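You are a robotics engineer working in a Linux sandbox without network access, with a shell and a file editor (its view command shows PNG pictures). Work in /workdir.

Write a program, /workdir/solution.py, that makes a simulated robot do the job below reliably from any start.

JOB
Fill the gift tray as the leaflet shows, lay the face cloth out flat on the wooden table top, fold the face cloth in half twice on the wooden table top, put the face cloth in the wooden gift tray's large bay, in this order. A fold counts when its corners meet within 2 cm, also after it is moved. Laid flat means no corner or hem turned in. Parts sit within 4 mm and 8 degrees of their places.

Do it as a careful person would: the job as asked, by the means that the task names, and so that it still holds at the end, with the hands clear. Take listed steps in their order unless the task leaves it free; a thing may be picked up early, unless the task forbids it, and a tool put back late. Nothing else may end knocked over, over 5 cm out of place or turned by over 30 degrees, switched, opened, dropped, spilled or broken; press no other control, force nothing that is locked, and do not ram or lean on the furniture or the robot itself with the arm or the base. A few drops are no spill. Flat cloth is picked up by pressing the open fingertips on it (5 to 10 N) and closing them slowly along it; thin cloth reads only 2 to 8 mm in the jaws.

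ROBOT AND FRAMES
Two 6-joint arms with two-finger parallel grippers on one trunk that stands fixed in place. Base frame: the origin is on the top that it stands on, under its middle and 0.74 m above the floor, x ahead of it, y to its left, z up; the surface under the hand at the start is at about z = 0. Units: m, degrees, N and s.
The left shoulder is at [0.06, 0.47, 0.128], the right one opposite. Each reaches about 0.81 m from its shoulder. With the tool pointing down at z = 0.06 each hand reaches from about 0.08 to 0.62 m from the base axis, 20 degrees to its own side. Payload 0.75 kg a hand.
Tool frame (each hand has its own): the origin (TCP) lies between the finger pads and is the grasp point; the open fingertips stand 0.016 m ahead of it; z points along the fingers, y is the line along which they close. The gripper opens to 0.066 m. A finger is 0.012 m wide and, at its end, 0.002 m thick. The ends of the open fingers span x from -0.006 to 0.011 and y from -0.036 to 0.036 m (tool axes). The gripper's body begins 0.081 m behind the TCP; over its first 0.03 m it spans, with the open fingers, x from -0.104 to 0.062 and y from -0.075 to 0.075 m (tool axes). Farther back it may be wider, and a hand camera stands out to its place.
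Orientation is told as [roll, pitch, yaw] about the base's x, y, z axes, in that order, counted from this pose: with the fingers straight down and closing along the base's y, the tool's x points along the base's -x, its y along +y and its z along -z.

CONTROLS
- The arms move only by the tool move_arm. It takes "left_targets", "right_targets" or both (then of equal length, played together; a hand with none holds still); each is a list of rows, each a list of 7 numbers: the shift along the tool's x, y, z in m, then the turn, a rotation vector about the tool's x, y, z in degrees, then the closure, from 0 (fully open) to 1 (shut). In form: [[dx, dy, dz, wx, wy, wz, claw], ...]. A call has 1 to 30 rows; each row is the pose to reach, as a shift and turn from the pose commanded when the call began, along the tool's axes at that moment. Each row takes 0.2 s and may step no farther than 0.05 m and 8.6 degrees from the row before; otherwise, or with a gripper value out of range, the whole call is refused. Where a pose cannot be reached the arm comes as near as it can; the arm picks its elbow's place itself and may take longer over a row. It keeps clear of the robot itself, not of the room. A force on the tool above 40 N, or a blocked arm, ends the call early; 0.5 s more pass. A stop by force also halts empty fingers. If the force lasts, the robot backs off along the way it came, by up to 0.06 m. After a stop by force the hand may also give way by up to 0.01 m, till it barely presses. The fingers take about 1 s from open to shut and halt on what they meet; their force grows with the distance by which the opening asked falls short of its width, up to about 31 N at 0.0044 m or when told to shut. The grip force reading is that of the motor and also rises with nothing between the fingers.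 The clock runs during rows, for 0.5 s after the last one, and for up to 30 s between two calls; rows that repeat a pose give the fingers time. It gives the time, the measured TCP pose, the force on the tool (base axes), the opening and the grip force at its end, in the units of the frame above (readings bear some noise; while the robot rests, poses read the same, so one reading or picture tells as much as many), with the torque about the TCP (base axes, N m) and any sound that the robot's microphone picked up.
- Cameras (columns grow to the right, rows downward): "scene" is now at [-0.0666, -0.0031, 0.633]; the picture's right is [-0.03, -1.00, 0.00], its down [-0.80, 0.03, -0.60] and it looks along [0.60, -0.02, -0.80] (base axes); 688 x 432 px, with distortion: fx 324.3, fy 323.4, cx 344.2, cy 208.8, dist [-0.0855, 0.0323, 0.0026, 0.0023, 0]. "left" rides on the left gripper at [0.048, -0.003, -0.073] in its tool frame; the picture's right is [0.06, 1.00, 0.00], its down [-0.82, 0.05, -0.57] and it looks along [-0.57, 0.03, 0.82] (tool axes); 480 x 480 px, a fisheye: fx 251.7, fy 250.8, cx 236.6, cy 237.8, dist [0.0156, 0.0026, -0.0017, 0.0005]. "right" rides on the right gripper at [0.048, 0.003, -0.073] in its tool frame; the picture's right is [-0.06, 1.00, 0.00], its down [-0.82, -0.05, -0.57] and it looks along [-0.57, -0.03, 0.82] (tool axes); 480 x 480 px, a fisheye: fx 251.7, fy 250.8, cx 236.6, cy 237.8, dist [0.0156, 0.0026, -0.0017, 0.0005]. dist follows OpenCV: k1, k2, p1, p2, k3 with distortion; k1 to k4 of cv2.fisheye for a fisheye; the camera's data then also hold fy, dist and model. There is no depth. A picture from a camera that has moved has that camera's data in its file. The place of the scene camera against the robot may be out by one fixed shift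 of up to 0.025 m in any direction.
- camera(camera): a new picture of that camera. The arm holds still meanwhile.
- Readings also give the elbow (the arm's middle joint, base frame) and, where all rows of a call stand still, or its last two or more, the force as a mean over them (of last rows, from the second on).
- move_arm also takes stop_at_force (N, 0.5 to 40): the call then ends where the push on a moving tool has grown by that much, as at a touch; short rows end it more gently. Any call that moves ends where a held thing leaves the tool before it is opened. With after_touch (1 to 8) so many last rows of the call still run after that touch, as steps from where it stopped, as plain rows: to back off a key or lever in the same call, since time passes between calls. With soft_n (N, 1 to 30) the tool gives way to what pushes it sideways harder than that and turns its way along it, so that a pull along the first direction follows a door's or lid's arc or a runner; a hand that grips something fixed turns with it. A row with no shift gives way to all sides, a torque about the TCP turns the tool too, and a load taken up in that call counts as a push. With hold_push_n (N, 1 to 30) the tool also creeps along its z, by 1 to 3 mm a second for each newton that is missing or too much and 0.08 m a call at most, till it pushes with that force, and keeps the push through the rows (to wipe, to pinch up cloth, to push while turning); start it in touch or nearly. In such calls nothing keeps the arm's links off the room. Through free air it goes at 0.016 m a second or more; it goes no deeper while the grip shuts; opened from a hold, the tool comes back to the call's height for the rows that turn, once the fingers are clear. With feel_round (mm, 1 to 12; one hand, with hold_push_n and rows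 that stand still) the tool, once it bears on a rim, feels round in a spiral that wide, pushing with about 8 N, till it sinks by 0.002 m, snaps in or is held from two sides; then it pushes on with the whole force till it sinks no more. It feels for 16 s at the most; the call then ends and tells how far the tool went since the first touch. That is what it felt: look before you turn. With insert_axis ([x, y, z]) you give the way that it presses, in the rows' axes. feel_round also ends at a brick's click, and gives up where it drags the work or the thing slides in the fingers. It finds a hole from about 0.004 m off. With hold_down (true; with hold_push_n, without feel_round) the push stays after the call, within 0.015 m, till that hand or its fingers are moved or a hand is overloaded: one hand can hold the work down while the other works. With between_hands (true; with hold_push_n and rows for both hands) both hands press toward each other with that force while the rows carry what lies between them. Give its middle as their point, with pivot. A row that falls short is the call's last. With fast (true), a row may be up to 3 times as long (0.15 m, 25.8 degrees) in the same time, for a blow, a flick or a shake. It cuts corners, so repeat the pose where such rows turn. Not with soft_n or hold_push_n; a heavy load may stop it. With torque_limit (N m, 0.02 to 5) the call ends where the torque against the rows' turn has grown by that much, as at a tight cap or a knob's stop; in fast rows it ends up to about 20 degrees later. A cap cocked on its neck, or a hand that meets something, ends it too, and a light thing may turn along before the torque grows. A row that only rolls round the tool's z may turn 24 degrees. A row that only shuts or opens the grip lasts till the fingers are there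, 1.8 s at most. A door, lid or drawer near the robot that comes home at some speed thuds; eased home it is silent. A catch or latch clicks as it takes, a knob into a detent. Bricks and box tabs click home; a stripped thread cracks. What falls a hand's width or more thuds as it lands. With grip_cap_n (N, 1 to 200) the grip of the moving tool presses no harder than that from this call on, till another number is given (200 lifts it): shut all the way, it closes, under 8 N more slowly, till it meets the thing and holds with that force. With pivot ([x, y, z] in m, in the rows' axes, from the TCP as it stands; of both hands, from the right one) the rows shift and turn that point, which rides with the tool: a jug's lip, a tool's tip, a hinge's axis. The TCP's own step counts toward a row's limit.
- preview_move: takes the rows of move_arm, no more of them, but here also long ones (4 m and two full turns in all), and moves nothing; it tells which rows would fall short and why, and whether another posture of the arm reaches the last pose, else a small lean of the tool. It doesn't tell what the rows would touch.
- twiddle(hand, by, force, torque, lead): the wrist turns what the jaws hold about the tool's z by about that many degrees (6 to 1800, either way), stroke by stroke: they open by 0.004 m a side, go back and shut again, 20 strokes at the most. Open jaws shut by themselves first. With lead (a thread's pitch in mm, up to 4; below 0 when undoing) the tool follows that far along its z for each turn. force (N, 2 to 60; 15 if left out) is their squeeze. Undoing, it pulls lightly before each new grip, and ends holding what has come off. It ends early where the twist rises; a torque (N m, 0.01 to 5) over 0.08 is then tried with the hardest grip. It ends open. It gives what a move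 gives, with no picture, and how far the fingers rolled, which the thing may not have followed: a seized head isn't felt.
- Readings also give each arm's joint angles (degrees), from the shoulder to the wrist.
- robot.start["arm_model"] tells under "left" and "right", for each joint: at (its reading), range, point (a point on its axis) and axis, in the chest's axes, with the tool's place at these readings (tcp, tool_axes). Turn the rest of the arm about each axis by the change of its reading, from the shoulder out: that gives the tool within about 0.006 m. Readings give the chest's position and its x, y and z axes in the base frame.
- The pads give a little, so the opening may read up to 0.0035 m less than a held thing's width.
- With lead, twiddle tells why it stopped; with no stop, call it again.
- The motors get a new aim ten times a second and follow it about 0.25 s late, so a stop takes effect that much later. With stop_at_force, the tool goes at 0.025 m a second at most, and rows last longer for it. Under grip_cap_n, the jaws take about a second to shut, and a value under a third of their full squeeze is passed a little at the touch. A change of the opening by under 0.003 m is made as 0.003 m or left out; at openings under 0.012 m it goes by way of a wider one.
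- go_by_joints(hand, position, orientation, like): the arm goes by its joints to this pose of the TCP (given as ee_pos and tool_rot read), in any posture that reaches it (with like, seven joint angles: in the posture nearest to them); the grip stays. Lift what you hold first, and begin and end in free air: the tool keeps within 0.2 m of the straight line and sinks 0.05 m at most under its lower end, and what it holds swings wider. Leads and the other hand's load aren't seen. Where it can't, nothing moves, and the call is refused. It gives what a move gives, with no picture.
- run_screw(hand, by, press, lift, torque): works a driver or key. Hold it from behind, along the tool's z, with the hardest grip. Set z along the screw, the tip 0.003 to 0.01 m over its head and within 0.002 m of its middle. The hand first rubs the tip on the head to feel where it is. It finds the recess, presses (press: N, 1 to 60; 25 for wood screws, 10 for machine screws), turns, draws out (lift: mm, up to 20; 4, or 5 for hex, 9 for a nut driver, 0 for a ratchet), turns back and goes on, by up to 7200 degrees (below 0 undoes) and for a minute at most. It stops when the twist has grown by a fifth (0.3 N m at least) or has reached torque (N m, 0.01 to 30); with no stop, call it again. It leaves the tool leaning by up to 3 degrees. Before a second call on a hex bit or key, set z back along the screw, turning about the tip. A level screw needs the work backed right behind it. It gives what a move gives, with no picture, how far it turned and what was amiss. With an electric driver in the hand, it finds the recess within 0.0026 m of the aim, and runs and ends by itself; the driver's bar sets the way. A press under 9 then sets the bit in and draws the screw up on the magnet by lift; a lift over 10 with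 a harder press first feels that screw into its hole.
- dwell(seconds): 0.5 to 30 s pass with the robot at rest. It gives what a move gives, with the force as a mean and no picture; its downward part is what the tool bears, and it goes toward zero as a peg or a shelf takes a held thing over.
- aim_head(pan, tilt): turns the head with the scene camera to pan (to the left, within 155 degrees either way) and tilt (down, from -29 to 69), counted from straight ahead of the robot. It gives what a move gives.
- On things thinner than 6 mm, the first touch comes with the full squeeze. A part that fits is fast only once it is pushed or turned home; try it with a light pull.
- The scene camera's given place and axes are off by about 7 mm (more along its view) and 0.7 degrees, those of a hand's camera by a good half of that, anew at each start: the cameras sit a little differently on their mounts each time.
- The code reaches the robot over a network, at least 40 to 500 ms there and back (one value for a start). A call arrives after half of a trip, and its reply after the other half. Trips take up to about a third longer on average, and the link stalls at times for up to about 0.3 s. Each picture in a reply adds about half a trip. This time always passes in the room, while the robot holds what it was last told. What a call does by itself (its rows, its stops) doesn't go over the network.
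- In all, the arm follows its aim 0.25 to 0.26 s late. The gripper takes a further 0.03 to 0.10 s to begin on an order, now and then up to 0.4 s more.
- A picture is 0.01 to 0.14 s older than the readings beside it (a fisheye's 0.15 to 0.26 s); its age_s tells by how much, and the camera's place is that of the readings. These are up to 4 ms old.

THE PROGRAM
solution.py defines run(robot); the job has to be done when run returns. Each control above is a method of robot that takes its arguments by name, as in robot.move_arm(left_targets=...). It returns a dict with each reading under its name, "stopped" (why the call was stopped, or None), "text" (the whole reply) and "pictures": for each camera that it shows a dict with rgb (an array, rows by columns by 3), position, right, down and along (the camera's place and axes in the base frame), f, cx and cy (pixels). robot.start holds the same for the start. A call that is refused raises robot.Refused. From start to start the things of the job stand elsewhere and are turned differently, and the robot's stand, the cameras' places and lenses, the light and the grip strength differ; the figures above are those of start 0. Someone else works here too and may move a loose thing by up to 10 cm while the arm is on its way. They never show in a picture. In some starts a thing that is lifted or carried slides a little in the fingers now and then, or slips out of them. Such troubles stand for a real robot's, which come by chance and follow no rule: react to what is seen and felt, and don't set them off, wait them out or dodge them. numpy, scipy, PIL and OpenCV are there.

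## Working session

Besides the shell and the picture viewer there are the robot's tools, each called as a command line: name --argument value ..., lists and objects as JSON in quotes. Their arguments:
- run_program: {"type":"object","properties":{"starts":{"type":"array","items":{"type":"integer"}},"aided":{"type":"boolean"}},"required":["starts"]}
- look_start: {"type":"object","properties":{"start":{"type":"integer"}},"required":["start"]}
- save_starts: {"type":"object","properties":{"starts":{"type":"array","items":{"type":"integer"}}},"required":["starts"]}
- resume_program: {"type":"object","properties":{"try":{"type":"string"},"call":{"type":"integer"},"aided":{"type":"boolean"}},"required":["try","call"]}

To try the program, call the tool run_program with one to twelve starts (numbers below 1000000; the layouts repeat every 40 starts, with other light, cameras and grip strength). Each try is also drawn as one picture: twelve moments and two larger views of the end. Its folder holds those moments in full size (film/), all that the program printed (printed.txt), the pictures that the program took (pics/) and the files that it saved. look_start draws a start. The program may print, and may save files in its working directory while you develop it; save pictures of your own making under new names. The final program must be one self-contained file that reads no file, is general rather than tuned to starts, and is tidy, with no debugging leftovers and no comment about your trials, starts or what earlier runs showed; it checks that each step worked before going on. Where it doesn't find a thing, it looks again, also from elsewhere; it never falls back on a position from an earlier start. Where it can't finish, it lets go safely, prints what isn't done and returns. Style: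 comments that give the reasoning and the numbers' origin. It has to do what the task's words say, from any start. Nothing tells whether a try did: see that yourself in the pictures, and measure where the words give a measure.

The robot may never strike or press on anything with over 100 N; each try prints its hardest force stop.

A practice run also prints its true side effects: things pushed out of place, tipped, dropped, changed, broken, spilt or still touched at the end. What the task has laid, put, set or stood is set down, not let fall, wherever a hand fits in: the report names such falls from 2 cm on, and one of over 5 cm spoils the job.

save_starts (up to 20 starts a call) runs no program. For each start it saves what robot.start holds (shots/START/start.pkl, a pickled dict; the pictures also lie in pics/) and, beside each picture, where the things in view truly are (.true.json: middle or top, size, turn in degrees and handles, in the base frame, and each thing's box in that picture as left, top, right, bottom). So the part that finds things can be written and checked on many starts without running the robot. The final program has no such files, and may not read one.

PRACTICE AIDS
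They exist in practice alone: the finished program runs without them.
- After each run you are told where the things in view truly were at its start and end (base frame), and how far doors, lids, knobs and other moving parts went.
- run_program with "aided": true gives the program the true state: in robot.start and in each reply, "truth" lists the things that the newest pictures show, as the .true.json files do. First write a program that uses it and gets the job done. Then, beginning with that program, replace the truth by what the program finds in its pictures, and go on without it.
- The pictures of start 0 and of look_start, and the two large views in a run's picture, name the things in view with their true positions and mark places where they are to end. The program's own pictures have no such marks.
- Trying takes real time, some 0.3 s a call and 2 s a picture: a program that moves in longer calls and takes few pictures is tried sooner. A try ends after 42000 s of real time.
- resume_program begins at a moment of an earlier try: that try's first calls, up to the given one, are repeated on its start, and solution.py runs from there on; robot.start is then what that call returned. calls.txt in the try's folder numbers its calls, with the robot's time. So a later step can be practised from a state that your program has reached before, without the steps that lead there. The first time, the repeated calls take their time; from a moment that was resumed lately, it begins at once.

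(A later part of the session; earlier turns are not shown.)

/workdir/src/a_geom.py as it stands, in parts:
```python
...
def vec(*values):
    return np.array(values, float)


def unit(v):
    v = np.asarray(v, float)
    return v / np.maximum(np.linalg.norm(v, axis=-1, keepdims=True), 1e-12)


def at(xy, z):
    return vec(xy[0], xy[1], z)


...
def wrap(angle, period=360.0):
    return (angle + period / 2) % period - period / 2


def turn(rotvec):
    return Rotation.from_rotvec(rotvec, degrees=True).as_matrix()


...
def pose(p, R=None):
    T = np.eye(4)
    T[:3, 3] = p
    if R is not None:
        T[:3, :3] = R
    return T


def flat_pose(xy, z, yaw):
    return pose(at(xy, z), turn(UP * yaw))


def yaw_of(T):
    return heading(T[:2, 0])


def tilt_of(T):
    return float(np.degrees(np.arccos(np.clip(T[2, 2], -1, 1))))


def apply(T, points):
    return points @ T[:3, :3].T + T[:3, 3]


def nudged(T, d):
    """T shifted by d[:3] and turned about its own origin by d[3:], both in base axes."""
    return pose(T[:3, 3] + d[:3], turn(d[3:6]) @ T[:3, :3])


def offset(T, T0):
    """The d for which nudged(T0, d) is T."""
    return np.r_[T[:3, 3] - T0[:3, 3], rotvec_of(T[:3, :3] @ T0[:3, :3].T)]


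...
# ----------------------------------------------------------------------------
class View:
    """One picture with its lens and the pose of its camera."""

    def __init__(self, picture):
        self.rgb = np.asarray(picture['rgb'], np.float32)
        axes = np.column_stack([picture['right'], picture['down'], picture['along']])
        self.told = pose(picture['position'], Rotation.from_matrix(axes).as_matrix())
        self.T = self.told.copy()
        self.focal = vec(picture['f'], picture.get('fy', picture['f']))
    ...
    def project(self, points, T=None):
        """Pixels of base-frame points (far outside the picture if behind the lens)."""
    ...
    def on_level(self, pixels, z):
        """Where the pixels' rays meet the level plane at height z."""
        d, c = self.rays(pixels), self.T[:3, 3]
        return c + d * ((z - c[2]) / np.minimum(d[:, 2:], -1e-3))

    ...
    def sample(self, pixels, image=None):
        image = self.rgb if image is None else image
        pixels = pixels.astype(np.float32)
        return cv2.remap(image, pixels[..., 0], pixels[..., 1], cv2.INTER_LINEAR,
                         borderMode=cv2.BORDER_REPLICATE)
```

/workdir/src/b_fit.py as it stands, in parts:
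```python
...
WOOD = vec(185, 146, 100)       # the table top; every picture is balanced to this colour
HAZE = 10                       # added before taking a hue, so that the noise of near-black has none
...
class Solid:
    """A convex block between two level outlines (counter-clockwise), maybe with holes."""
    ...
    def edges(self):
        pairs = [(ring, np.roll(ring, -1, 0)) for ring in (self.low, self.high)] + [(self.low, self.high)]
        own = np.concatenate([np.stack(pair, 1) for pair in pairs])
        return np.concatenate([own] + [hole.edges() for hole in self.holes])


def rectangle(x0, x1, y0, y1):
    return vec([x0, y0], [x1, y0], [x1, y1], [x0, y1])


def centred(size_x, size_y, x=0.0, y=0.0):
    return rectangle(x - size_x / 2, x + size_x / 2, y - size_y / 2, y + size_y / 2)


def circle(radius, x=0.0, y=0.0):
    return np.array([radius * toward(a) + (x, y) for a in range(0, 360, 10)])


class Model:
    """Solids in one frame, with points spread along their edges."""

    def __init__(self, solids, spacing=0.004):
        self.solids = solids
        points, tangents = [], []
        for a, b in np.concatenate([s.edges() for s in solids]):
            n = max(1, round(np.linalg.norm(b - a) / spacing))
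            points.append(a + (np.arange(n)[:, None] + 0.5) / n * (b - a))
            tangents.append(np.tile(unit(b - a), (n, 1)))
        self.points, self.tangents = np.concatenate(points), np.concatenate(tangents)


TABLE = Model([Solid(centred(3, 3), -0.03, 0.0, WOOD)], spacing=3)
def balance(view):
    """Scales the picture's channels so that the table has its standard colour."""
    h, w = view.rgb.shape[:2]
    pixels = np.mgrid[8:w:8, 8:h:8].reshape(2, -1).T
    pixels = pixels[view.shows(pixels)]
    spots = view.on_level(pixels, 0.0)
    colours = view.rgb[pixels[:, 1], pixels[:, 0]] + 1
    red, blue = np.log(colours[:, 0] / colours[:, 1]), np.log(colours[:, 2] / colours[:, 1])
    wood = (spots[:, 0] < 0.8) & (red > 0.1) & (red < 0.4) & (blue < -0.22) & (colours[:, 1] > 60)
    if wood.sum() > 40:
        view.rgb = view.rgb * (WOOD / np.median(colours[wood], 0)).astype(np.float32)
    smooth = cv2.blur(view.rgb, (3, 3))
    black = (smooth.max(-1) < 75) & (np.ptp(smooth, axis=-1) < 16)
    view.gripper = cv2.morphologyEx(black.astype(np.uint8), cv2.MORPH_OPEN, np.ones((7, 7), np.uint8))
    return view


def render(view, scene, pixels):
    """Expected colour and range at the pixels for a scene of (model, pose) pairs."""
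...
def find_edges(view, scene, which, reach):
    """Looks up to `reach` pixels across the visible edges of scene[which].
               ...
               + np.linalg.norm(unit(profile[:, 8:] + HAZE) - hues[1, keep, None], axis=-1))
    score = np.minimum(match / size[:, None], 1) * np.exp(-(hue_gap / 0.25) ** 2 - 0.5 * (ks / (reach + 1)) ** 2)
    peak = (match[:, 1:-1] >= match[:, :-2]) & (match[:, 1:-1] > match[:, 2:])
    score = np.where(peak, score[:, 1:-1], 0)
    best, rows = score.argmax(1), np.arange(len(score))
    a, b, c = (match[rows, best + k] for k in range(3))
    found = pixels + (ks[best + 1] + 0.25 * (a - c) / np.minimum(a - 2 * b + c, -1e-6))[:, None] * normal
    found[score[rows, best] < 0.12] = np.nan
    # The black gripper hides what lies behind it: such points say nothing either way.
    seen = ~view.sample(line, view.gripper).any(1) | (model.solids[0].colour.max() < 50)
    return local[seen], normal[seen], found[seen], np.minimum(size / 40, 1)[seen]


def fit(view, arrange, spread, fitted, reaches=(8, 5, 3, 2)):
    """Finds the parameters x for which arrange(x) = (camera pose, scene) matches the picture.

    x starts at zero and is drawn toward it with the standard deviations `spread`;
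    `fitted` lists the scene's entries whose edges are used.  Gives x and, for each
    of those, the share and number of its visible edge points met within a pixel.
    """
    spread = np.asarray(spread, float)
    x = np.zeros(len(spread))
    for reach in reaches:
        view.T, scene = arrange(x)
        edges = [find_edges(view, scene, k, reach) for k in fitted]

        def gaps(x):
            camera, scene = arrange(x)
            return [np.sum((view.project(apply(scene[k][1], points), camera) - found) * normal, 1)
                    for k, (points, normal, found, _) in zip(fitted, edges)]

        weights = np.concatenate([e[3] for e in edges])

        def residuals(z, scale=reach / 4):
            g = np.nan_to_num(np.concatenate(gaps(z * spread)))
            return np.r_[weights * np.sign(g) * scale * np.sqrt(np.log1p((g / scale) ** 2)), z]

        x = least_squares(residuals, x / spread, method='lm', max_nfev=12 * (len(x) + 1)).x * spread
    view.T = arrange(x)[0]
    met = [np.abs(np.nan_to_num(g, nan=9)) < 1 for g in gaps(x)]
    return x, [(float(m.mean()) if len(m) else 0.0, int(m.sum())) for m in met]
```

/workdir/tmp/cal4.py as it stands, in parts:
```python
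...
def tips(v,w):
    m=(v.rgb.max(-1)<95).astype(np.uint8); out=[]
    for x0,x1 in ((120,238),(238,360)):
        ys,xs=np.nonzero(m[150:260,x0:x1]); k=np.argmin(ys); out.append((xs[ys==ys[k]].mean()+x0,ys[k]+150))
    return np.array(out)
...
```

View /workdir/tmp/m.png

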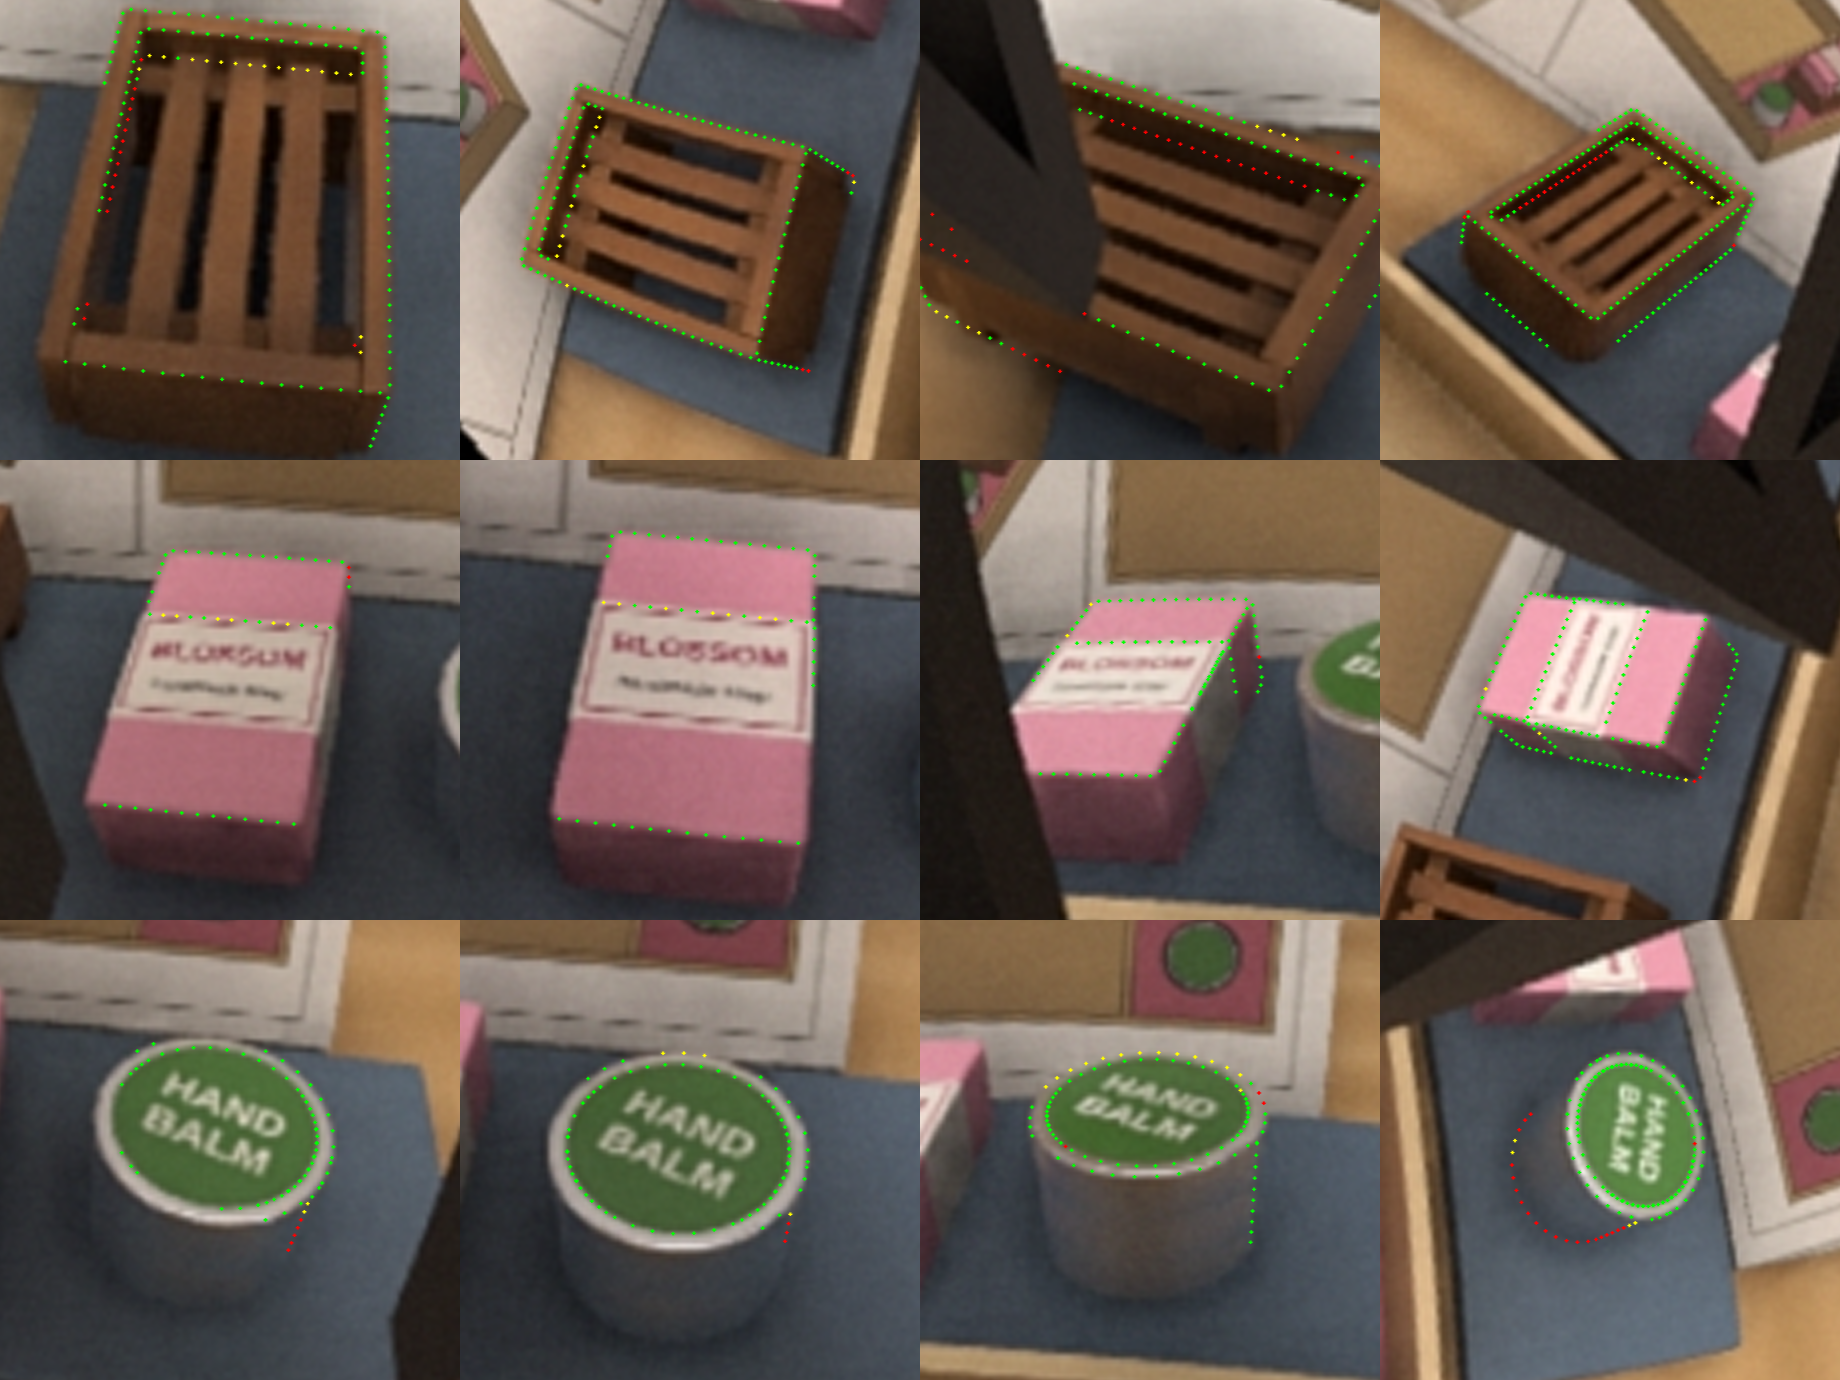

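```bash
cd /workdir
python3 - <<'EOF'
s=open('src/b_fit.py').read()
a=s.index("    smooth = cv2.blur(view.rgb"); b=s.index("    return view\n")
s=s[:a]+s[b:]
a=s.index("    # The black gripper hides"); b=s.index("def fit(view")
s=s[:a]+"    return local, normal, found, np.minimum(size / 40, 1)\n\n\n"+s[b:]
s=s[:s.index("def fit(view")]+'''def fit(view, arrange, spread, reaches):
    """Finds the parameters x for which arrange(x) = (camera pose, scene) matches the picture.

    The edges of the scene's first entry are used, sought within each of `reaches` in turn.
    x starts at zero and is drawn toward it with the standard deviations `spread`.
    Gives x, and the share and number of the visible edge points that are met within a pixel.
    """
    spread = np.asarray(spread, float)
    z = np.zeros(len(spread))
    for reach in reaches:
        view.T, scene = arrange(z * spread)
        points, normal, found, weight = find_edges(view, scene, 0, reach)

        def gaps(z):
            camera, scene = arrange(z * spread)
            return np.sum((view.project(apply(scene[0][1], points), camera) - found) * normal, 1)

        def residuals(z):       # Cauchy's loss: a wrong edge far off pulls little
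            g, scale = np.nan_to_num(gaps(z)), reach / 4
            return np.r_[weight * np.sign(g) * scale * np.sqrt(np.log1p((g / scale) ** 2)), 0.5 * z]

        z = least_squares(residuals, z, method='lm', max_nfev=10 * (len(z) + 1)).x
    view.T = arrange(z * spread)[0]
    met = np.abs(np.nan_to_num(gaps(z), nan=9)) < 1
    return z * spread, met.sum() / max(len(met), 1), int(met.sum())


def fit_pose(view, model, T, rest, shift, tilt, spin, reaches=(8, 5, 3, 2)):
    """The model's pose near T, with the share and number of its edge points that are met.

    shift (m), tilt and spin (degrees) say how far off T may be; `rest` is the rest of the scene.
    """
    camera, pivot = view.T, pose(model.pivot)
    inverse = np.linalg.inv(pivot)

    def placed(x):
        return nudged(T @ pivot, x) @ inverse

    x, share, count = fit(view, lambda x: (camera, [(model, placed(x))] + rest),
                          [*np.broadcast_to(shift, 3), tilt, tilt, spin], reaches)
    return placed(x), share, count


def looks(rgb):
    """Hue and a little of the brightness: what a coarse match compares."""
    light = 0.08 * np.log(rgb.sum(-1, keepdims=True) + 3 * HAZE)
    return np.concatenate([unit(rgb + HAZE), light], -1).astype(np.float32)


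def match(view, model, poses, rest, reach):
    """Coarse search: draws the model in each pose and slides the drawing `reach` pixels around.

    The poses share one pivot.  Gives them slid to where they fit, the best first.
    """
    pivot = apply(poses[0], model.pivot)
    middle = view.project(pivot)
    half = model.radius * view.focal[0] / np.linalg.norm(pivot - view.T[:3, 3])
    cell = max(1.0, half / 20)

    def grid(cells):
        return middle + cell * np.stack(np.meshgrid(*[np.arange(-cells, cells + 1)] * 2), -1)

    n, m = int(half / cell), int(reach / cell) + 1
    seen = looks(view.sample(grid(n + m), cv2.GaussianBlur(view.rgb, (0, 0), 0.4 * cell)))
    results = []
    for T in poses:
        colours, _ = render(view, [(model, T)] + rest, grid(n).reshape(-1, 2))
        drawn = looks(cv2.GaussianBlur(colours.reshape(2 * n + 1, 2 * n + 1, 3), (0, 0), 0.6))
        cost, _, place, _ = cv2.minMaxLoc(cv2.matchTemplate(seen, drawn, cv2.TM_SQDIFF))
        moved = view.on_level(middle + cell * (vec(*place) - m), pivot[2])[0]
        results.append((cost, pose(moved - pivot) @ T))
    return [T for _, T in sorted(results, key=lambda r: r[0])]


def blobs(view, mask, z, smallest, largest):
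    """The outlines (n x 2, on the level z) of the mask's patches within an area range, largest first."""
    mask = cv2.morphologyEx(mask.astype(np.uint8), cv2.MORPH_OPEN, np.ones((2, 2), np.uint8))
    found = []
    for contour in cv2.findContours(mask, cv2.RETR_EXTERNAL, cv2.CHAIN_APPROX_NONE)[0]:
        if len(contour) > 12:
            outline = view.on_level(contour[:, 0], z)[:, :2].astype(np.float32)
            if smallest < cv2.contourArea(outline) < largest:
                found.append(outline)
    return sorted(found, key=cv2.contourArea, reverse=True)
'''
s=s.replace('''    """Solids in one frame, with points spread along their edges."""

    def __init__(self, solids, spacing=0.004):
        self.solids = solids
''','''    """Solids in one frame, with points spread along their edges.

    The ball of `radius` about `pivot` holds the model's telling features.
    """

    def __init__(self, solids, spacing=0.003, pivot=(0, 0, 0), radius=0.1):
        self.solids, self.pivot, self.radius = solids, vec(*pivot), radius
''')
s=s.replace("""    smooth = cv2""","""    smooth = cv2""")
s=s.replace("""        view.rgb = view.rgb * (WOOD / np.median(colours[wood], 0)).astype(np.float32)
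    return view
""","""        view.rgb = view.rgb * (WOOD / np.median(colours[wood], 0)).astype(np.float32)
    smooth = cv2.GaussianBlur(view.rgb, (0, 0), 0.8) + 4
    view.red, view.blue = np.log(smooth[..., 0] / smooth[..., 1]), np.log(smooth[..., 2] / smooth[..., 1])
    view.light = smooth.max(-1)
    return view
""").replace('''"""Scales the picture's channels so that the table has its standard colour."""''','''"""Scales the picture's channels so that the table has its standard colour.

    Also notes each pixel's redness and blueness (logs of the ratios to green) and its light.
    """''')
open('src/b_fit.py','w').write(s)
EOF
cat > src/c_things.py <<'EOF'
from b_fit import *
# ----------------------------------------------------------------------------
# The things of the job.  Sizes and colours (under balanced light) are those of
# the articles themselves, measured in close pictures.
# ----------------------------------------------------------------------------
PALE_WOOD, FELT_PINK, BOARD_BLUE = (205, 168, 112), (160, 88, 104), (66, 82, 96)
BROWN, SOAP_PINK, PAPER = (128, 80, 50), (215, 135, 158), (210, 202, 195)
GREEN, SILVER, BLACK = (78, 120, 58), (165, 160, 155), (36, 33, 30)

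# Tray frame: origin on the table under its middle, x along it toward the insert,
# y from the round pocket toward the oblong one.
FLOOR, INSERT_TOP, WALL_TOP = 0.006, 0.016, 0.036
OBLONG_POCKET, ROUND_POCKET, LARGE_BAY = (0.100, 0.0363), (0.100, -0.056), (-0.047, 0.0)
TRAY = Model([
    Solid(centred(0.300, 0.210), 0, WALL_TOP, PALE_WOOD,
          holes=[Solid(centred(0.288, 0.198), FLOOR, WALL_TOP, PALE_WOOD)]),
    Solid(rectangle(0.050, 0.056, -0.099, 0.099), FLOOR, 0.020, PALE_WOOD),
    Solid(rectangle(0.056, 0.144, -0.099, 0.099), FLOOR, INSERT_TOP, FELT_PINK,
          holes=[Solid(centred(0.058, 0.088, *OBLONG_POCKET), FLOOR, INSERT_TOP, FELT_PINK),
                 Solid(circle(0.024, *ROUND_POCKET), FLOOR, INSERT_TOP, FELT_PINK)]),
], spacing=0.004, pivot=(0.100, 0, INSERT_TOP), radius=0.14)
BOARD = Model([Solid(centred(0.27, 0.10), 0, 0.008, BOARD_BLUE)], 0.005, (0, 0, 0.008), 0.15)

# Part frames: origin under the middle, z out of the printed (or open) top, x across the width.
SLATS = 0.025                   # height of the dish's slats, on which the soap lies
DISH = Model([Solid(centred(0.0555, 0.085), 0.0047, 0.032, BROWN,
                    holes=[Solid(centred(0.046, 0.074), SLATS, 0.032, BROWN)])],
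             pivot=(0, 0, 0.028), radius=0.062)
SOAP = Model([Solid(centred(0.0426, 0.0705), 0, 0.0256, SOAP_PINK),
              Solid(centred(0.043, 0.0287), 0, 0.0258, PAPER)], pivot=(0, 0, 0.022), radius=0.054)
TIN = Model([Solid(circle(0.0224), 0, 0.028, SILVER), Solid(circle(0.0235), 0.028, 0.0338, SILVER),
             Solid(circle(0.0201), 0.0338, 0.034, GREEN)], pivot=(0, 0, 0.034), radius=0.036)


def finger_model(width, z0, z1):
    """Both fingers between two depths in the tool frame.  They are wedges that meet at the tips."""
    def section(z, side):
        back = (0.016 - z) / 0.041
        ys = side * (width / 2 + vec(0.004 * back, 0.0017 + 0.0173 * back))
        return rectangle(-0.0019 - 0.0146 * back, 0.008 + 0.0083 * back, ys.min(), ys.max())

    return Model([Solid(section(z0, side), z0, z1, BLACK, top=section(z1, side)) for side in (1, -1)], 0.002)


def is_pink(view):
    return (view.red > 0.33) & (view.blue > -0.08) & (view.blue < view.red - 0.1) & (view.light > 60)


def is_blue(view):
    return (view.red < -0.08) & (view.blue > 0.04) & (view.light > 45)


def is_brown(view):
    return (view.red > 0.37) & (view.blue < -0.25) & (view.light > 40) & (view.light < 175)


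def is_green(view):
    return (view.red < -0.17) & (view.blue < -0.25) & (view.light > 50)


def is_purple(view):
    return (view.blue > 0.18) & (view.red > 0.03) & (view.blue > view.red + 0.04) & (view.light > 35)


def search(view, model, mask, areas, yaws, rest, z=0.0, tilt=0.3, rise=0.001, skip=lambda xy: False):
    """Tries the model on each patch of its colour.  Gives the best pose and its share of edges met."""
    best = (None, 0.0, 0)
    for outline in blobs(view, mask, z + model.pivot[2], *areas)[:6]:
        middle = vec(*cv2.minAreaRect(outline)[0])
        if skip(middle):
            continue
        poses = [flat_pose(middle, z + model.pivot[2], yaw) @ pose(-model.pivot) for yaw in yaws]
        size = model.radius * view.focal[0] / np.linalg.norm(at(middle, z) - view.T[:3, 3])
        for T in match(view, model, poses, rest, 0.3 * size)[:2]:
            result = fit_pose(view, model, T, rest, (0.01, 0.01, rise), tilt, 8,
                              [r for r in (16, 10, 6) if r < size / 4] + [4, 3, 2])
            if result[1] * min(result[2], 40) > best[1] * min(best[2], 40):
                best = result
    return best[:2]
EOF
cat > tmp/t1.py <<'EOF'
from dbg import *
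from c_things import *
ims=[]
for s in map(int,sys.argv[1:]):
    st=pickle.load(open(f'/workdir/shots/{s}/start.pkl','rb')); v=balance(View(st['pictures']['scene']))
    tr={t['name']:t for t in json.load(open(f'/workdir/shots/{s}/pics/000_scene.true.json'))}
    rest=[(TABLE,np.eye(4))]; t0=time.time()
    T,q=search(v,TRAY,is_pink(v),(.005,.03),range(0,360,10),rest,tilt=1,rise=.015)
    if T is None: print(s,'no tray'); continue
    t=tr['wooden gift tray']; Tt=flat_pose(t['centre'],0,t['yaw']); row=f'{s} tray {q:.2f} {(offset(T,Tt)*([1000]*3+[1]*3)).round(0)}'
    v.T=Tt@np.linalg.inv(T)@v.T; rest=[(TRAY,Tt)]+rest
    B,q=search(v,BOARD,cv2.morphologyEx(is_blue(v).astype(np.uint8),cv2.MORPH_CLOSE,np.ones((9,9))),(.004,.04),range(0,180,10),rest); row+=f' board {q:.2f}'
    if B is not None: rest=[(BOARD,B)]+rest; row+=f' {(B[:2,3]*1000).round()}'
    intray=lambda xy:(np.abs(apply(np.linalg.inv(Tt),at(xy,0))[:2])<(.15,.105)).all()
    for n,M,m,ar,yaws in(('slatted soap dish',DISH,is_brown,(.0015,.012),range(0,180,15)),('blossom bath soap',SOAP,is_pink,(.0004,.008),range(0,180,15)),('hand balm tin',TIN,is_green,(.0003,.003),[0])):
        T,q=search(v,M,m(v),ar,yaws,rest,z=.005,tilt=5,rise=.005,skip=intray)
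        if T is None or n not in tr: row+=f' | {n[-4:]} none {n in tr}'; continue
        t=tr[n]; c=apply(T,vec(0,0,t['size'][2]/2))
        row+=f" | {n[-4:]} {q:.2f} {((c-t['centre'])*1000).round().astype(int)} {wrap(yaw_of(T)-t['yaw'],180) if M is not TIN else 0:.0f} t{tilt_of(T):.0f}/{t['tilt']}"
    print(row,f'{time.time()-t0:.1f}s',flush=True)
EOF
cd tmp && (python3 t1.py $(seq 0 19) > o1.txt 2>&1 &  python3 t1.py $(seq 20 39) > o2.txt 2>&1; wait; cat o1.txt o2.txt | tr -s ' ')
```

```text
Traceback (most recent call last):
 File "/workdir/tmp/t1.py", line 6, in <module>
 tr={t['name']:t for t in json.load(open(f'/workdir/shots/{s}/pics/000_scene.true.json'))}
 ~^^^^^^^^
TypeError: string indices must be integers, not 'str'
Traceback (most recent call last):
 File "/workdir/tmp/t1.py", line 6, in <module>
 tr={t['name']:t for t in json.load(open(f'/workdir/shots/{s}/pics/000_scene.true.json'))}
 ~^^^^^^^^
TypeError: string indices must be integers, not 'str'
```

```bash
cd /workdir/tmp && sed -i "s/000_scene.true.json'))}/000_scene.true.json'))['things']}/" t1.py && export OMP_NUM_THREADS=1 OPENBLAS_NUM_THREADS=1; (python3 t1.py $(seq 0 19) > o1.txt 2>&1 &  python3 t1.py $(seq 20 39) > o2.txt 2>&1; wait; cat o1.txt o2.txt | tr -s ' ' | sed 's/\. / /g; s/\.\]/]/g')
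```

```text
0 tray 0.16 [ 71 -133 -3 2 -0 -80] board 0.28 [273 597] | dish 0.72 [-371 80 -6] 80 t3/0 | soap 0.98 [-284 159 -6] 81 t1/0 | tin none True 1.4s
1 tray 0.21 [ -38 -189 25 -2 12 179] board 0.35 [ 82 234] | dish 0.64 [-397 -404 5] -1 t7/0 | soap 0.50 [-425 -245 -4] -5 t2/0 | tin 0.52 [-433 201 3] 0 t7/0 1.7s
2 tray 0.21 [ -24 -200 0 -1 -0 -179] board 0.12 [ 46 208] | dish 0.46 [-352 -392 10] -7 t9/0 | soap 0.39 [-371 -234 -3] 89 t12/0 | tin 0.48 [-140 -627 4] 0 t5/0 1.2s
3 tray 0.14 [ 38 -145 5 2 -4 -82] board 0.00 | dish 0.52 [-423 -11 -6] 30 t22/0 | soap 0.45 [-248 248 -5] -65 t17/0 | tin none True 1.2s
4 tray 0.17 [ 70 -135 -2 0 -0 -90] board 0.39 [261 568] | dish 0.74 [-382 19 -3] 89 t2/0 | soap 0.23 [-282 153 -4] 54 t2/0 | tin 0.62 [-81 373 3] 0 t2/0 1.5s
5 tray 0.10 [ -31 -170 0 -4 -6 -179] board 0.05 [ 68 328] | dish 0.58 [-884 -624 -6] 25 t13/0 | soap 0.29 [-372 -181 3] 11 t22/0 | tin 0.78 [-341 59 -4] 0 t5/0 1.7s
6 tray 0.23 [ 83 -138 -17 3 -2 -89] board 0.26 [224 574] | dish 0.47 [-418 -53 6] 73 t8/8 | soap 0.40 [-315 155 -5] 89 t7/0 | tin none True 1.4s
7 tray 0.23 [ 35 -171 11 0 0 -89] board 0.29 [245 593] | dish 0.85 [-402 56 -10] 88 t3/0 | soap 0.44 [-280 268 -1] -56 t15/0 | tin none True 1.2s
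8 tray 0.27 [ -18 -150 -29 -2 -1 -178] board 0.19 [ -7 283] | dish 0.44 [-365 -394 -1] -1 t4/0 | soap 0.37 [-492 -136 -3] 8 t7/0 | tin none True 1.2s
9 tray 0.20 [ 38 -153 19 4 3 -87] board 0.00 | dish 0.48 [-365 -15 3] 82 t12/0 | soap 0.37 [-308 86 2] 3 t11/0 | tin none True 1.3s
10 tray 0.21 [ -17 -181 15 -1 10 179] board 0.06 [ 64 319] | dish 0.39 [-365 -398 7] -7 t9/0 | soap 0.60 [-843 -368 -3] -2 t24/0 | tin none True 1.7s
11 tray 0.23 [ 56 -155 -15 0 -1 -90] board 0.30 [218 555] | dish 0.66 [-429 14 -8] -89 t1/0 | soap 0.20 [-334 57 -2] -86 t4/0 | tin none True 1.2s
12 tray 0.20 [ -30 -220 18 -2 13 178] board 0.22 [ 85 254] | dish 0.72 [-391 -400 6] 0 t7/0 | soap 0.40 [-527 -183 0] 34 t18/0 | tin 0.77 [-340 72 -8] 0 t21/18 1.7s
13 tray 0.21 [ -48 -207 7 -4 10 178] board 0.20 [ 64 347] | dish 0.44 [-391 -380 -6] 2 t7/0 | soap 0.32 [-365 -198 3] -75 t23/0 | tin none True 1.5s
14 tray 0.14 [ 54 -139 22 1 -1 -87] board 0.07 [254 573] | dish 0.97 [-384 15 -12] 86 t4/0 | soap 0.95 [-291 92 -1] 89 t3/0 | tin 0.49 [-193 354 5] 0 t1/0 1.3s
15 tray 0.22 [ 43 -137 -22 0 -1 -79] board 0.43 [261 587] | dish 0.82 [-379 84 -4] 79 t3/0 | soap 0.34 [-234 273 -1] -63 t18/0 | tin none True 1.2s
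16 tray 0.17 [ -23 -179 -31 -2 3 179] board 0.13 [ -2 318] | dish 0.43 [-355 -404 -1] 2 t5/0 | soap 0.60 [-822 -357 -4] 0 t18/0 | tin 0.64 [-380 29 -2] 0 t4/0 1.8s
17 tray 0.26 [ 12 -166 -21 3 -0 -170] board 0.17 [ 69 419] | dish 0.62 [-404 -297 -2] -4 t14/0 | soap 0.32 [-373 -136 1] 89 t24/0 | tin none True 1.1s
18 tray 0.32 [ 75 -138 -6 0 -0 -79] board 0.31 [232 589] | dish 0.38 [-424 13 -1] -77 t9/8 | soap 0.82 [-287 182 -4] 79 t1/0 | tin none True 1.3s
19 tray 0.18 [ 58 -123 -1 3 2 -67] board 0.19 [278 580] | dish 0.68 [-327 84 -8] 68 t4/0 | soap 0.30 [-216 172 -3] 47 t19/0 | tin none True 1.6s
20 tray 0.22 [ 37 -175 14 -1 -3 -92] board 0.32 [222 543] | dish 0.44 [-461 -39 6] 83 t6/0 | soap 0.28 [-348 211 -4] -58 t4/0 | tin none True 1.3s
21 tray 0.23 [ 59 -155 19 2 0 -89] board 0.16 [243 506] | dish 0.45 [-423 -25 8] 82 t8/0 | soap 0.38 [-312 228 -1] -57 t16/0 | tin none True 1.2s
22 tray 0.21 [ -47 -184 27 -7 14 176] board 0.04 [ 94 296] | dish 0.47 [-340 -413 5] 1 t6/0 | soap 0.34 [-360 -193 -3] -3 t3/0 | tin 0.70 [-330 86 -5] 0 t22/14 1.6s
23 tray 0.22 [ -13 -204 7 2 -2 -177] board 0.19 [ 80 330] | dish 0.43 [-354 -378 0] -4 t3/0 | soap 0.40 [-359 -207 4] 86 t9/0 | tin none True 1.3s
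24 tray 0.22 [ -68 -228 49 -3 15 179] board 0.20 [ 76 327] | dish 0.57 [-401 -392 -1] 75 t12/0 | soap 0.35 [-369 -221 2] -79 t28/0 | tin 0.74 [-397 -68 -6] 0 t11/0 1.2s
25 tray 0.19 [ 37 -146 11 1 1 -85] board 0.00 | dish 0.44 [-389 7 5] 78 t9/0 | soap 0.48 [-251 258 -1] -65 t12/0 | tin none True 1.3s
26 tray 0.19 [ -34 -177 2 -1 1 179] board 0.02 [127 214] | dish 0.50 [-345 -381 3] -3 t3/0 | soap 0.36 [-377 -194 2] 4 t5/0 | tin 0.55 [-278 -642 4] 0 t6/0 1.1s
27 tray 0.12 [ -28 -211 -7 -0 -2 -167] board 0.15 [ 72 361] | dish 0.52 [-387 -351 4] -21 t5/0 | soap 0.53 [-375 -192 -2] -10 t8/0 | tin none True 1.6s
28 tray 0.20 [ 52 -163 -3 -0 -3 -91] board 0.29 [224 577] | dish 0.77 [-415 24 2] -89 t2/0 | soap 0.15 [-325 71 -3] -76 t14/0 | tin none True 1.2s
29 tray 0.22 [ 47 -150 13 3 5 -86] board 0.02 [262 590] | dish 0.50 [-367 -8 0] 81 t12/0 | soap 0.97 [-288 110 0] 89 t3/0 | tin none True 1.2s
30 tray 0.22 [ 33 -147 10 3 3 -86] board 0.47 [269 571] | dish 0.82 [-378 31 -13] 88 t8/0 | soap 0.33 [-230 243 -3] -85 t9/0 | tin none True 1.5s
31 tray 0.21 [ -48 -178 13 -3 12 178] board 0.29 [ 99 218] | dish 0.85 [-385 -410 1] 1 t6/0 | soap 0.97 [-379 -149 -6] 2 t9/0 | tin 0.59 [-334 99 -1] 0 t9/12 1.7s
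32 tray 0.19 [ -47 -181 6 -3 12 179] board 0.19 [ 71 318] | dish 0.42 [-358 -407 1] 1 t7/0 | soap 0.38 [-361 -226 3] -88 t16/0 | tin 0.29 [-448 -319 4] 0 t7/0 1.8s
33 tray 0.19 [ -51 -185 -5 -4 1 171] board 0.00 | dish 0.50 [-313 -405 -3] 6 t5/0 | soap 0.41 [-322 -205 2] 87 t10/0 | tin 0.58 [-344 -11 -6] 0 t7/0 1.1s
34 tray 0.21 [ -66 -195 36 -8 14 176] board 0.18 [ 96 317] | dish 0.42 [-346 -403 2] 1 t8/0 | soap 0.48 [-739 -351 -3] 6 t19/0 | tin 0.70 [-374 -39 -5] 0 t8/0 1.8s
35 tray 0.95 [ 2 -5 16 0 -1 0] board 0.46 [486 379] | dish 0.67 [ 7 4 -7] -1 t2/0 | soap 0.95 [ 7 5 -7] 0 t1/0 | tin none True 1.4s
36 tray 0.21 [ -76 -209 23 -1 13 179] board 0.05 [ 73 295] | dish 0.52 [-363 -399 6] -7 t7/0 | soap 0.48 [-800 -352 3] 1 t24/0 | tin 0.53 [-342 91 -3] 0 t15/13 1.5s
37 tray 0.15 [ 41 -143 24 3 3 -84] board 0.55 [269 571] | dish 0.75 [-378 46 -14] 86 t8/0 | soap 1.00 [-292 126 -5] 87 t4/0 | tin none True 1.6s
38 tray 0.19 [ -56 -190 26 -2 11 179] board 0.18 [ 69 319] | dish 0.42 [-362 -407 2] 1 t7/0 | soap 0.69 [-832 -371 -5] 0 t25/0 | tin 0.72 [-371 -77 -8] 0 t7/0 1.8s
39 tray 0.20 [ 26 -138 27 3 3 -87] board 0.37 [270 544] | dish 0.90 [-375 23 -15] 88 t10/0 | soap 0.97 [-288 104 -1] -89 t6/0 | tin none True 1.6s
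```

```bash
cd /workdir && python3 - <<'EOF'
s=open('src/b_fit.py').read()
a=s.index("def looks(rgb)"); b=s.index("def blobs(")
s=s[:a]+'''def match(view, model, poses, rest, reach):
    """Coarse search: draws the model in each pose and slides the patch of its own colour
    `reach` pixels around.  The poses share one pivot.  Gives them slid home, the best first."""
    pivot = apply(poses[0], model.pivot)
    middle = view.project(pivot)
    half = model.radius * view.focal[0] / np.linalg.norm(pivot - view.T[:3, 3])
    cell = max(1.0, half / 24)

    def grid(cells):
        return middle + cell * np.stack(np.meshgrid(*[np.arange(-cells, cells + 1)] * 2), -1)

    n, m = int(half / cell), int(reach / cell) + 1
    seen = view.sample(grid(n + m), cv2.GaussianBlur(view.mask(model.own).astype(np.float32), (0, 0), 0.4 * cell))
    results = []
    for T in poses:
        colours, _ = render(view, [(model, T)] + rest, grid(n).reshape(-1, 2))
        drawn = model.own(*tints(colours)).reshape(2 * n + 1, -1).astype(np.float32)
        cost, _, place, _ = cv2.minMaxLoc(cv2.matchTemplate(seen, cv2.GaussianBlur(drawn, (0, 0), 0.6), cv2.TM_SQDIFF))
        moved = view.on_level(middle + cell * (vec(*place) - m), pivot[2])[0]
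        results.append((cost, pose(moved - pivot) @ T))
    return [T for _, T in sorted(results, key=lambda r: r[0])]


'''+s[b:]
a=s.index("    smooth = cv2.GaussianBlur(view.rgb"); b=s.index("    return view\n")
s=s[:a]+s[b:]
s=s.replace('''standard colour.

    Also notes each pixel's redness and blueness (logs of the ratios to green) and its light.
    """''','''standard colour."""''')
s=s.replace('''    The ball of `radius` about `pivot` holds the model's telling features.
    """

    def __init__(self, solids, spacing=0.003, pivot=(0, 0, 0), radius=0.1):
        self.solids, self.pivot, self.radius = solids, vec(*pivot), radius
''','''    It is recognised by the patch of colour that passes the test `own`; that patch lies
    within `radius` of the point `pivot`.
    """

    def __init__(self, solids, spacing=0.003, own=None, pivot=(0, 0, 0), radius=0.1):
        self.solids, self.own, self.pivot, self.radius = solids, own, vec(*pivot), radius
''')
open('src/b_fit.py','w').write(s)
s=open('src/a_geom.py').read()
s=s.replace('''class View:''','''def tints(rgb):
    """Redness and blueness (logs of the ratios to green, blind to shade) and the light."""
    rgb = rgb + 4
    return np.log(rgb[..., 0] / rgb[..., 1]), np.log(rgb[..., 2] / rgb[..., 1]), rgb.max(-1)


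class View:''')
s+='''
    def mask(self, test):
        return test(*tints(cv2.GaussianBlur(self.rgb, (0, 0), 0.8))).astype(np.uint8)
'''
open('src/a_geom.py','w').write(s)
s=open('src/c_things.py').read()
a=s.index("def is_pink"); b=s.index("def search(")
s=s[:a]+s[b:]
s=s.replace('''
# Tray frame:''','''

def is_pink(red, blue, light):
    return (red > 0.33) & (blue > -0.08) & (blue < red - 0.1) & (light > 60)


def is_blue(red, blue, light):
    return (red < -0.08) & (blue > 0.04) & (light > 45)


def is_brown(red, blue, light):
    return (red > 0.37) & (blue < -0.25) & (light > 40) & (light < 175)


def is_green(red, blue, light):
    return (red < -0.17) & (blue < -0.25) & (light > 50)


def is_purple(red, blue, light):
    return (blue > 0.18) & (red > 0.03) & (blue > red + 0.04) & (light > 35)


# Tray frame:''')
s=s.replace("spacing=0.004, pivot=(0.100, 0, INSERT_TOP), radius=0.14)","spacing=0.004, own=is_pink, pivot=(0.100, 0, INSERT_TOP), radius=0.125)")
s=s.replace("0.005, (0, 0, 0.008), 0.15)","0.005, is_blue, (0, 0, 0.008), 0.15)").replace("pivot=(0, 0, 0.028)","own=is_brown, pivot=(0, 0, 0.028)").replace("pivot=(0, 0, 0.022)","own=is_pink, pivot=(0, 0, 0.022)").replace("pivot=(0, 0, 0.034)","own=is_green, pivot=(0, 0, 0.034)")
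s=s.replace("def search(view, model, mask, areas","def search(view, model, areas").replace("blobs(view, mask, z","blobs(view, view.mask(model.own), z")
open('src/c_things.py','w').write(s)
s=open('tmp/t1.py').read()
s=s.replace("TRAY,is_pink(v),","TRAY,").replace("BOARD,cv2.morphologyEx(is_blue(v).astype(np.uint8),cv2.MORPH_CLOSE,np.ones((9,9))),(.004","BOARD,(.002").replace("M,m(v),ar","M,ar")
open('tmp/t1.py','w').write(s)
EOF
cd tmp; export OMP_NUM_THREADS=1 OPENBLAS_NUM_THREADS=1; python3 t1.py 0 1 2 3 | tr -s ' ' | sed 's/\. / /g; s/\.\]/]/g'
```

```text
0 tray 0.96 [10 -2 9 0 -0 1] board 0.21 [485 366] | dish 0.65 [ 3 3 -5] -0 t2/0 | soap 0.61 [ 2 2 -2] -0 t0/0 | tin 0.73 [ 8 4 -3] 0 t4/0 1.6s
1 tray 0.90 [ 6 12 8 1 -0 0] board 0.08 [491 406] | dish 0.71 [-2 -3 1] 0 t2/0 | soap 0.44 [392 112 -3] -83 t21/0 | tin 0.52 [ 1 -1 4] 0 t3/0 1.5s
2 tray 0.91 [ 9 2 11 0 -0 1] board 0.17 [479 265] | dish 0.83 [ 2 -1 -3] -1 t2/0 | soap 0.06 [-56 5 -2] -4 t1/0 | tin 0.53 [-4 -3 5] 0 t3/0 1.1s
3 tray 0.97 [-14 -1 -6 0 0 0] board 0.40 [485 450] | dish 0.85 [ 3 4 -5] -0 t1/0 | soap 0.39 [154 -32 -5] 22 t17/0 | tin 0.74 [ 6 6 -3] 0 t7/0 1.5s
```

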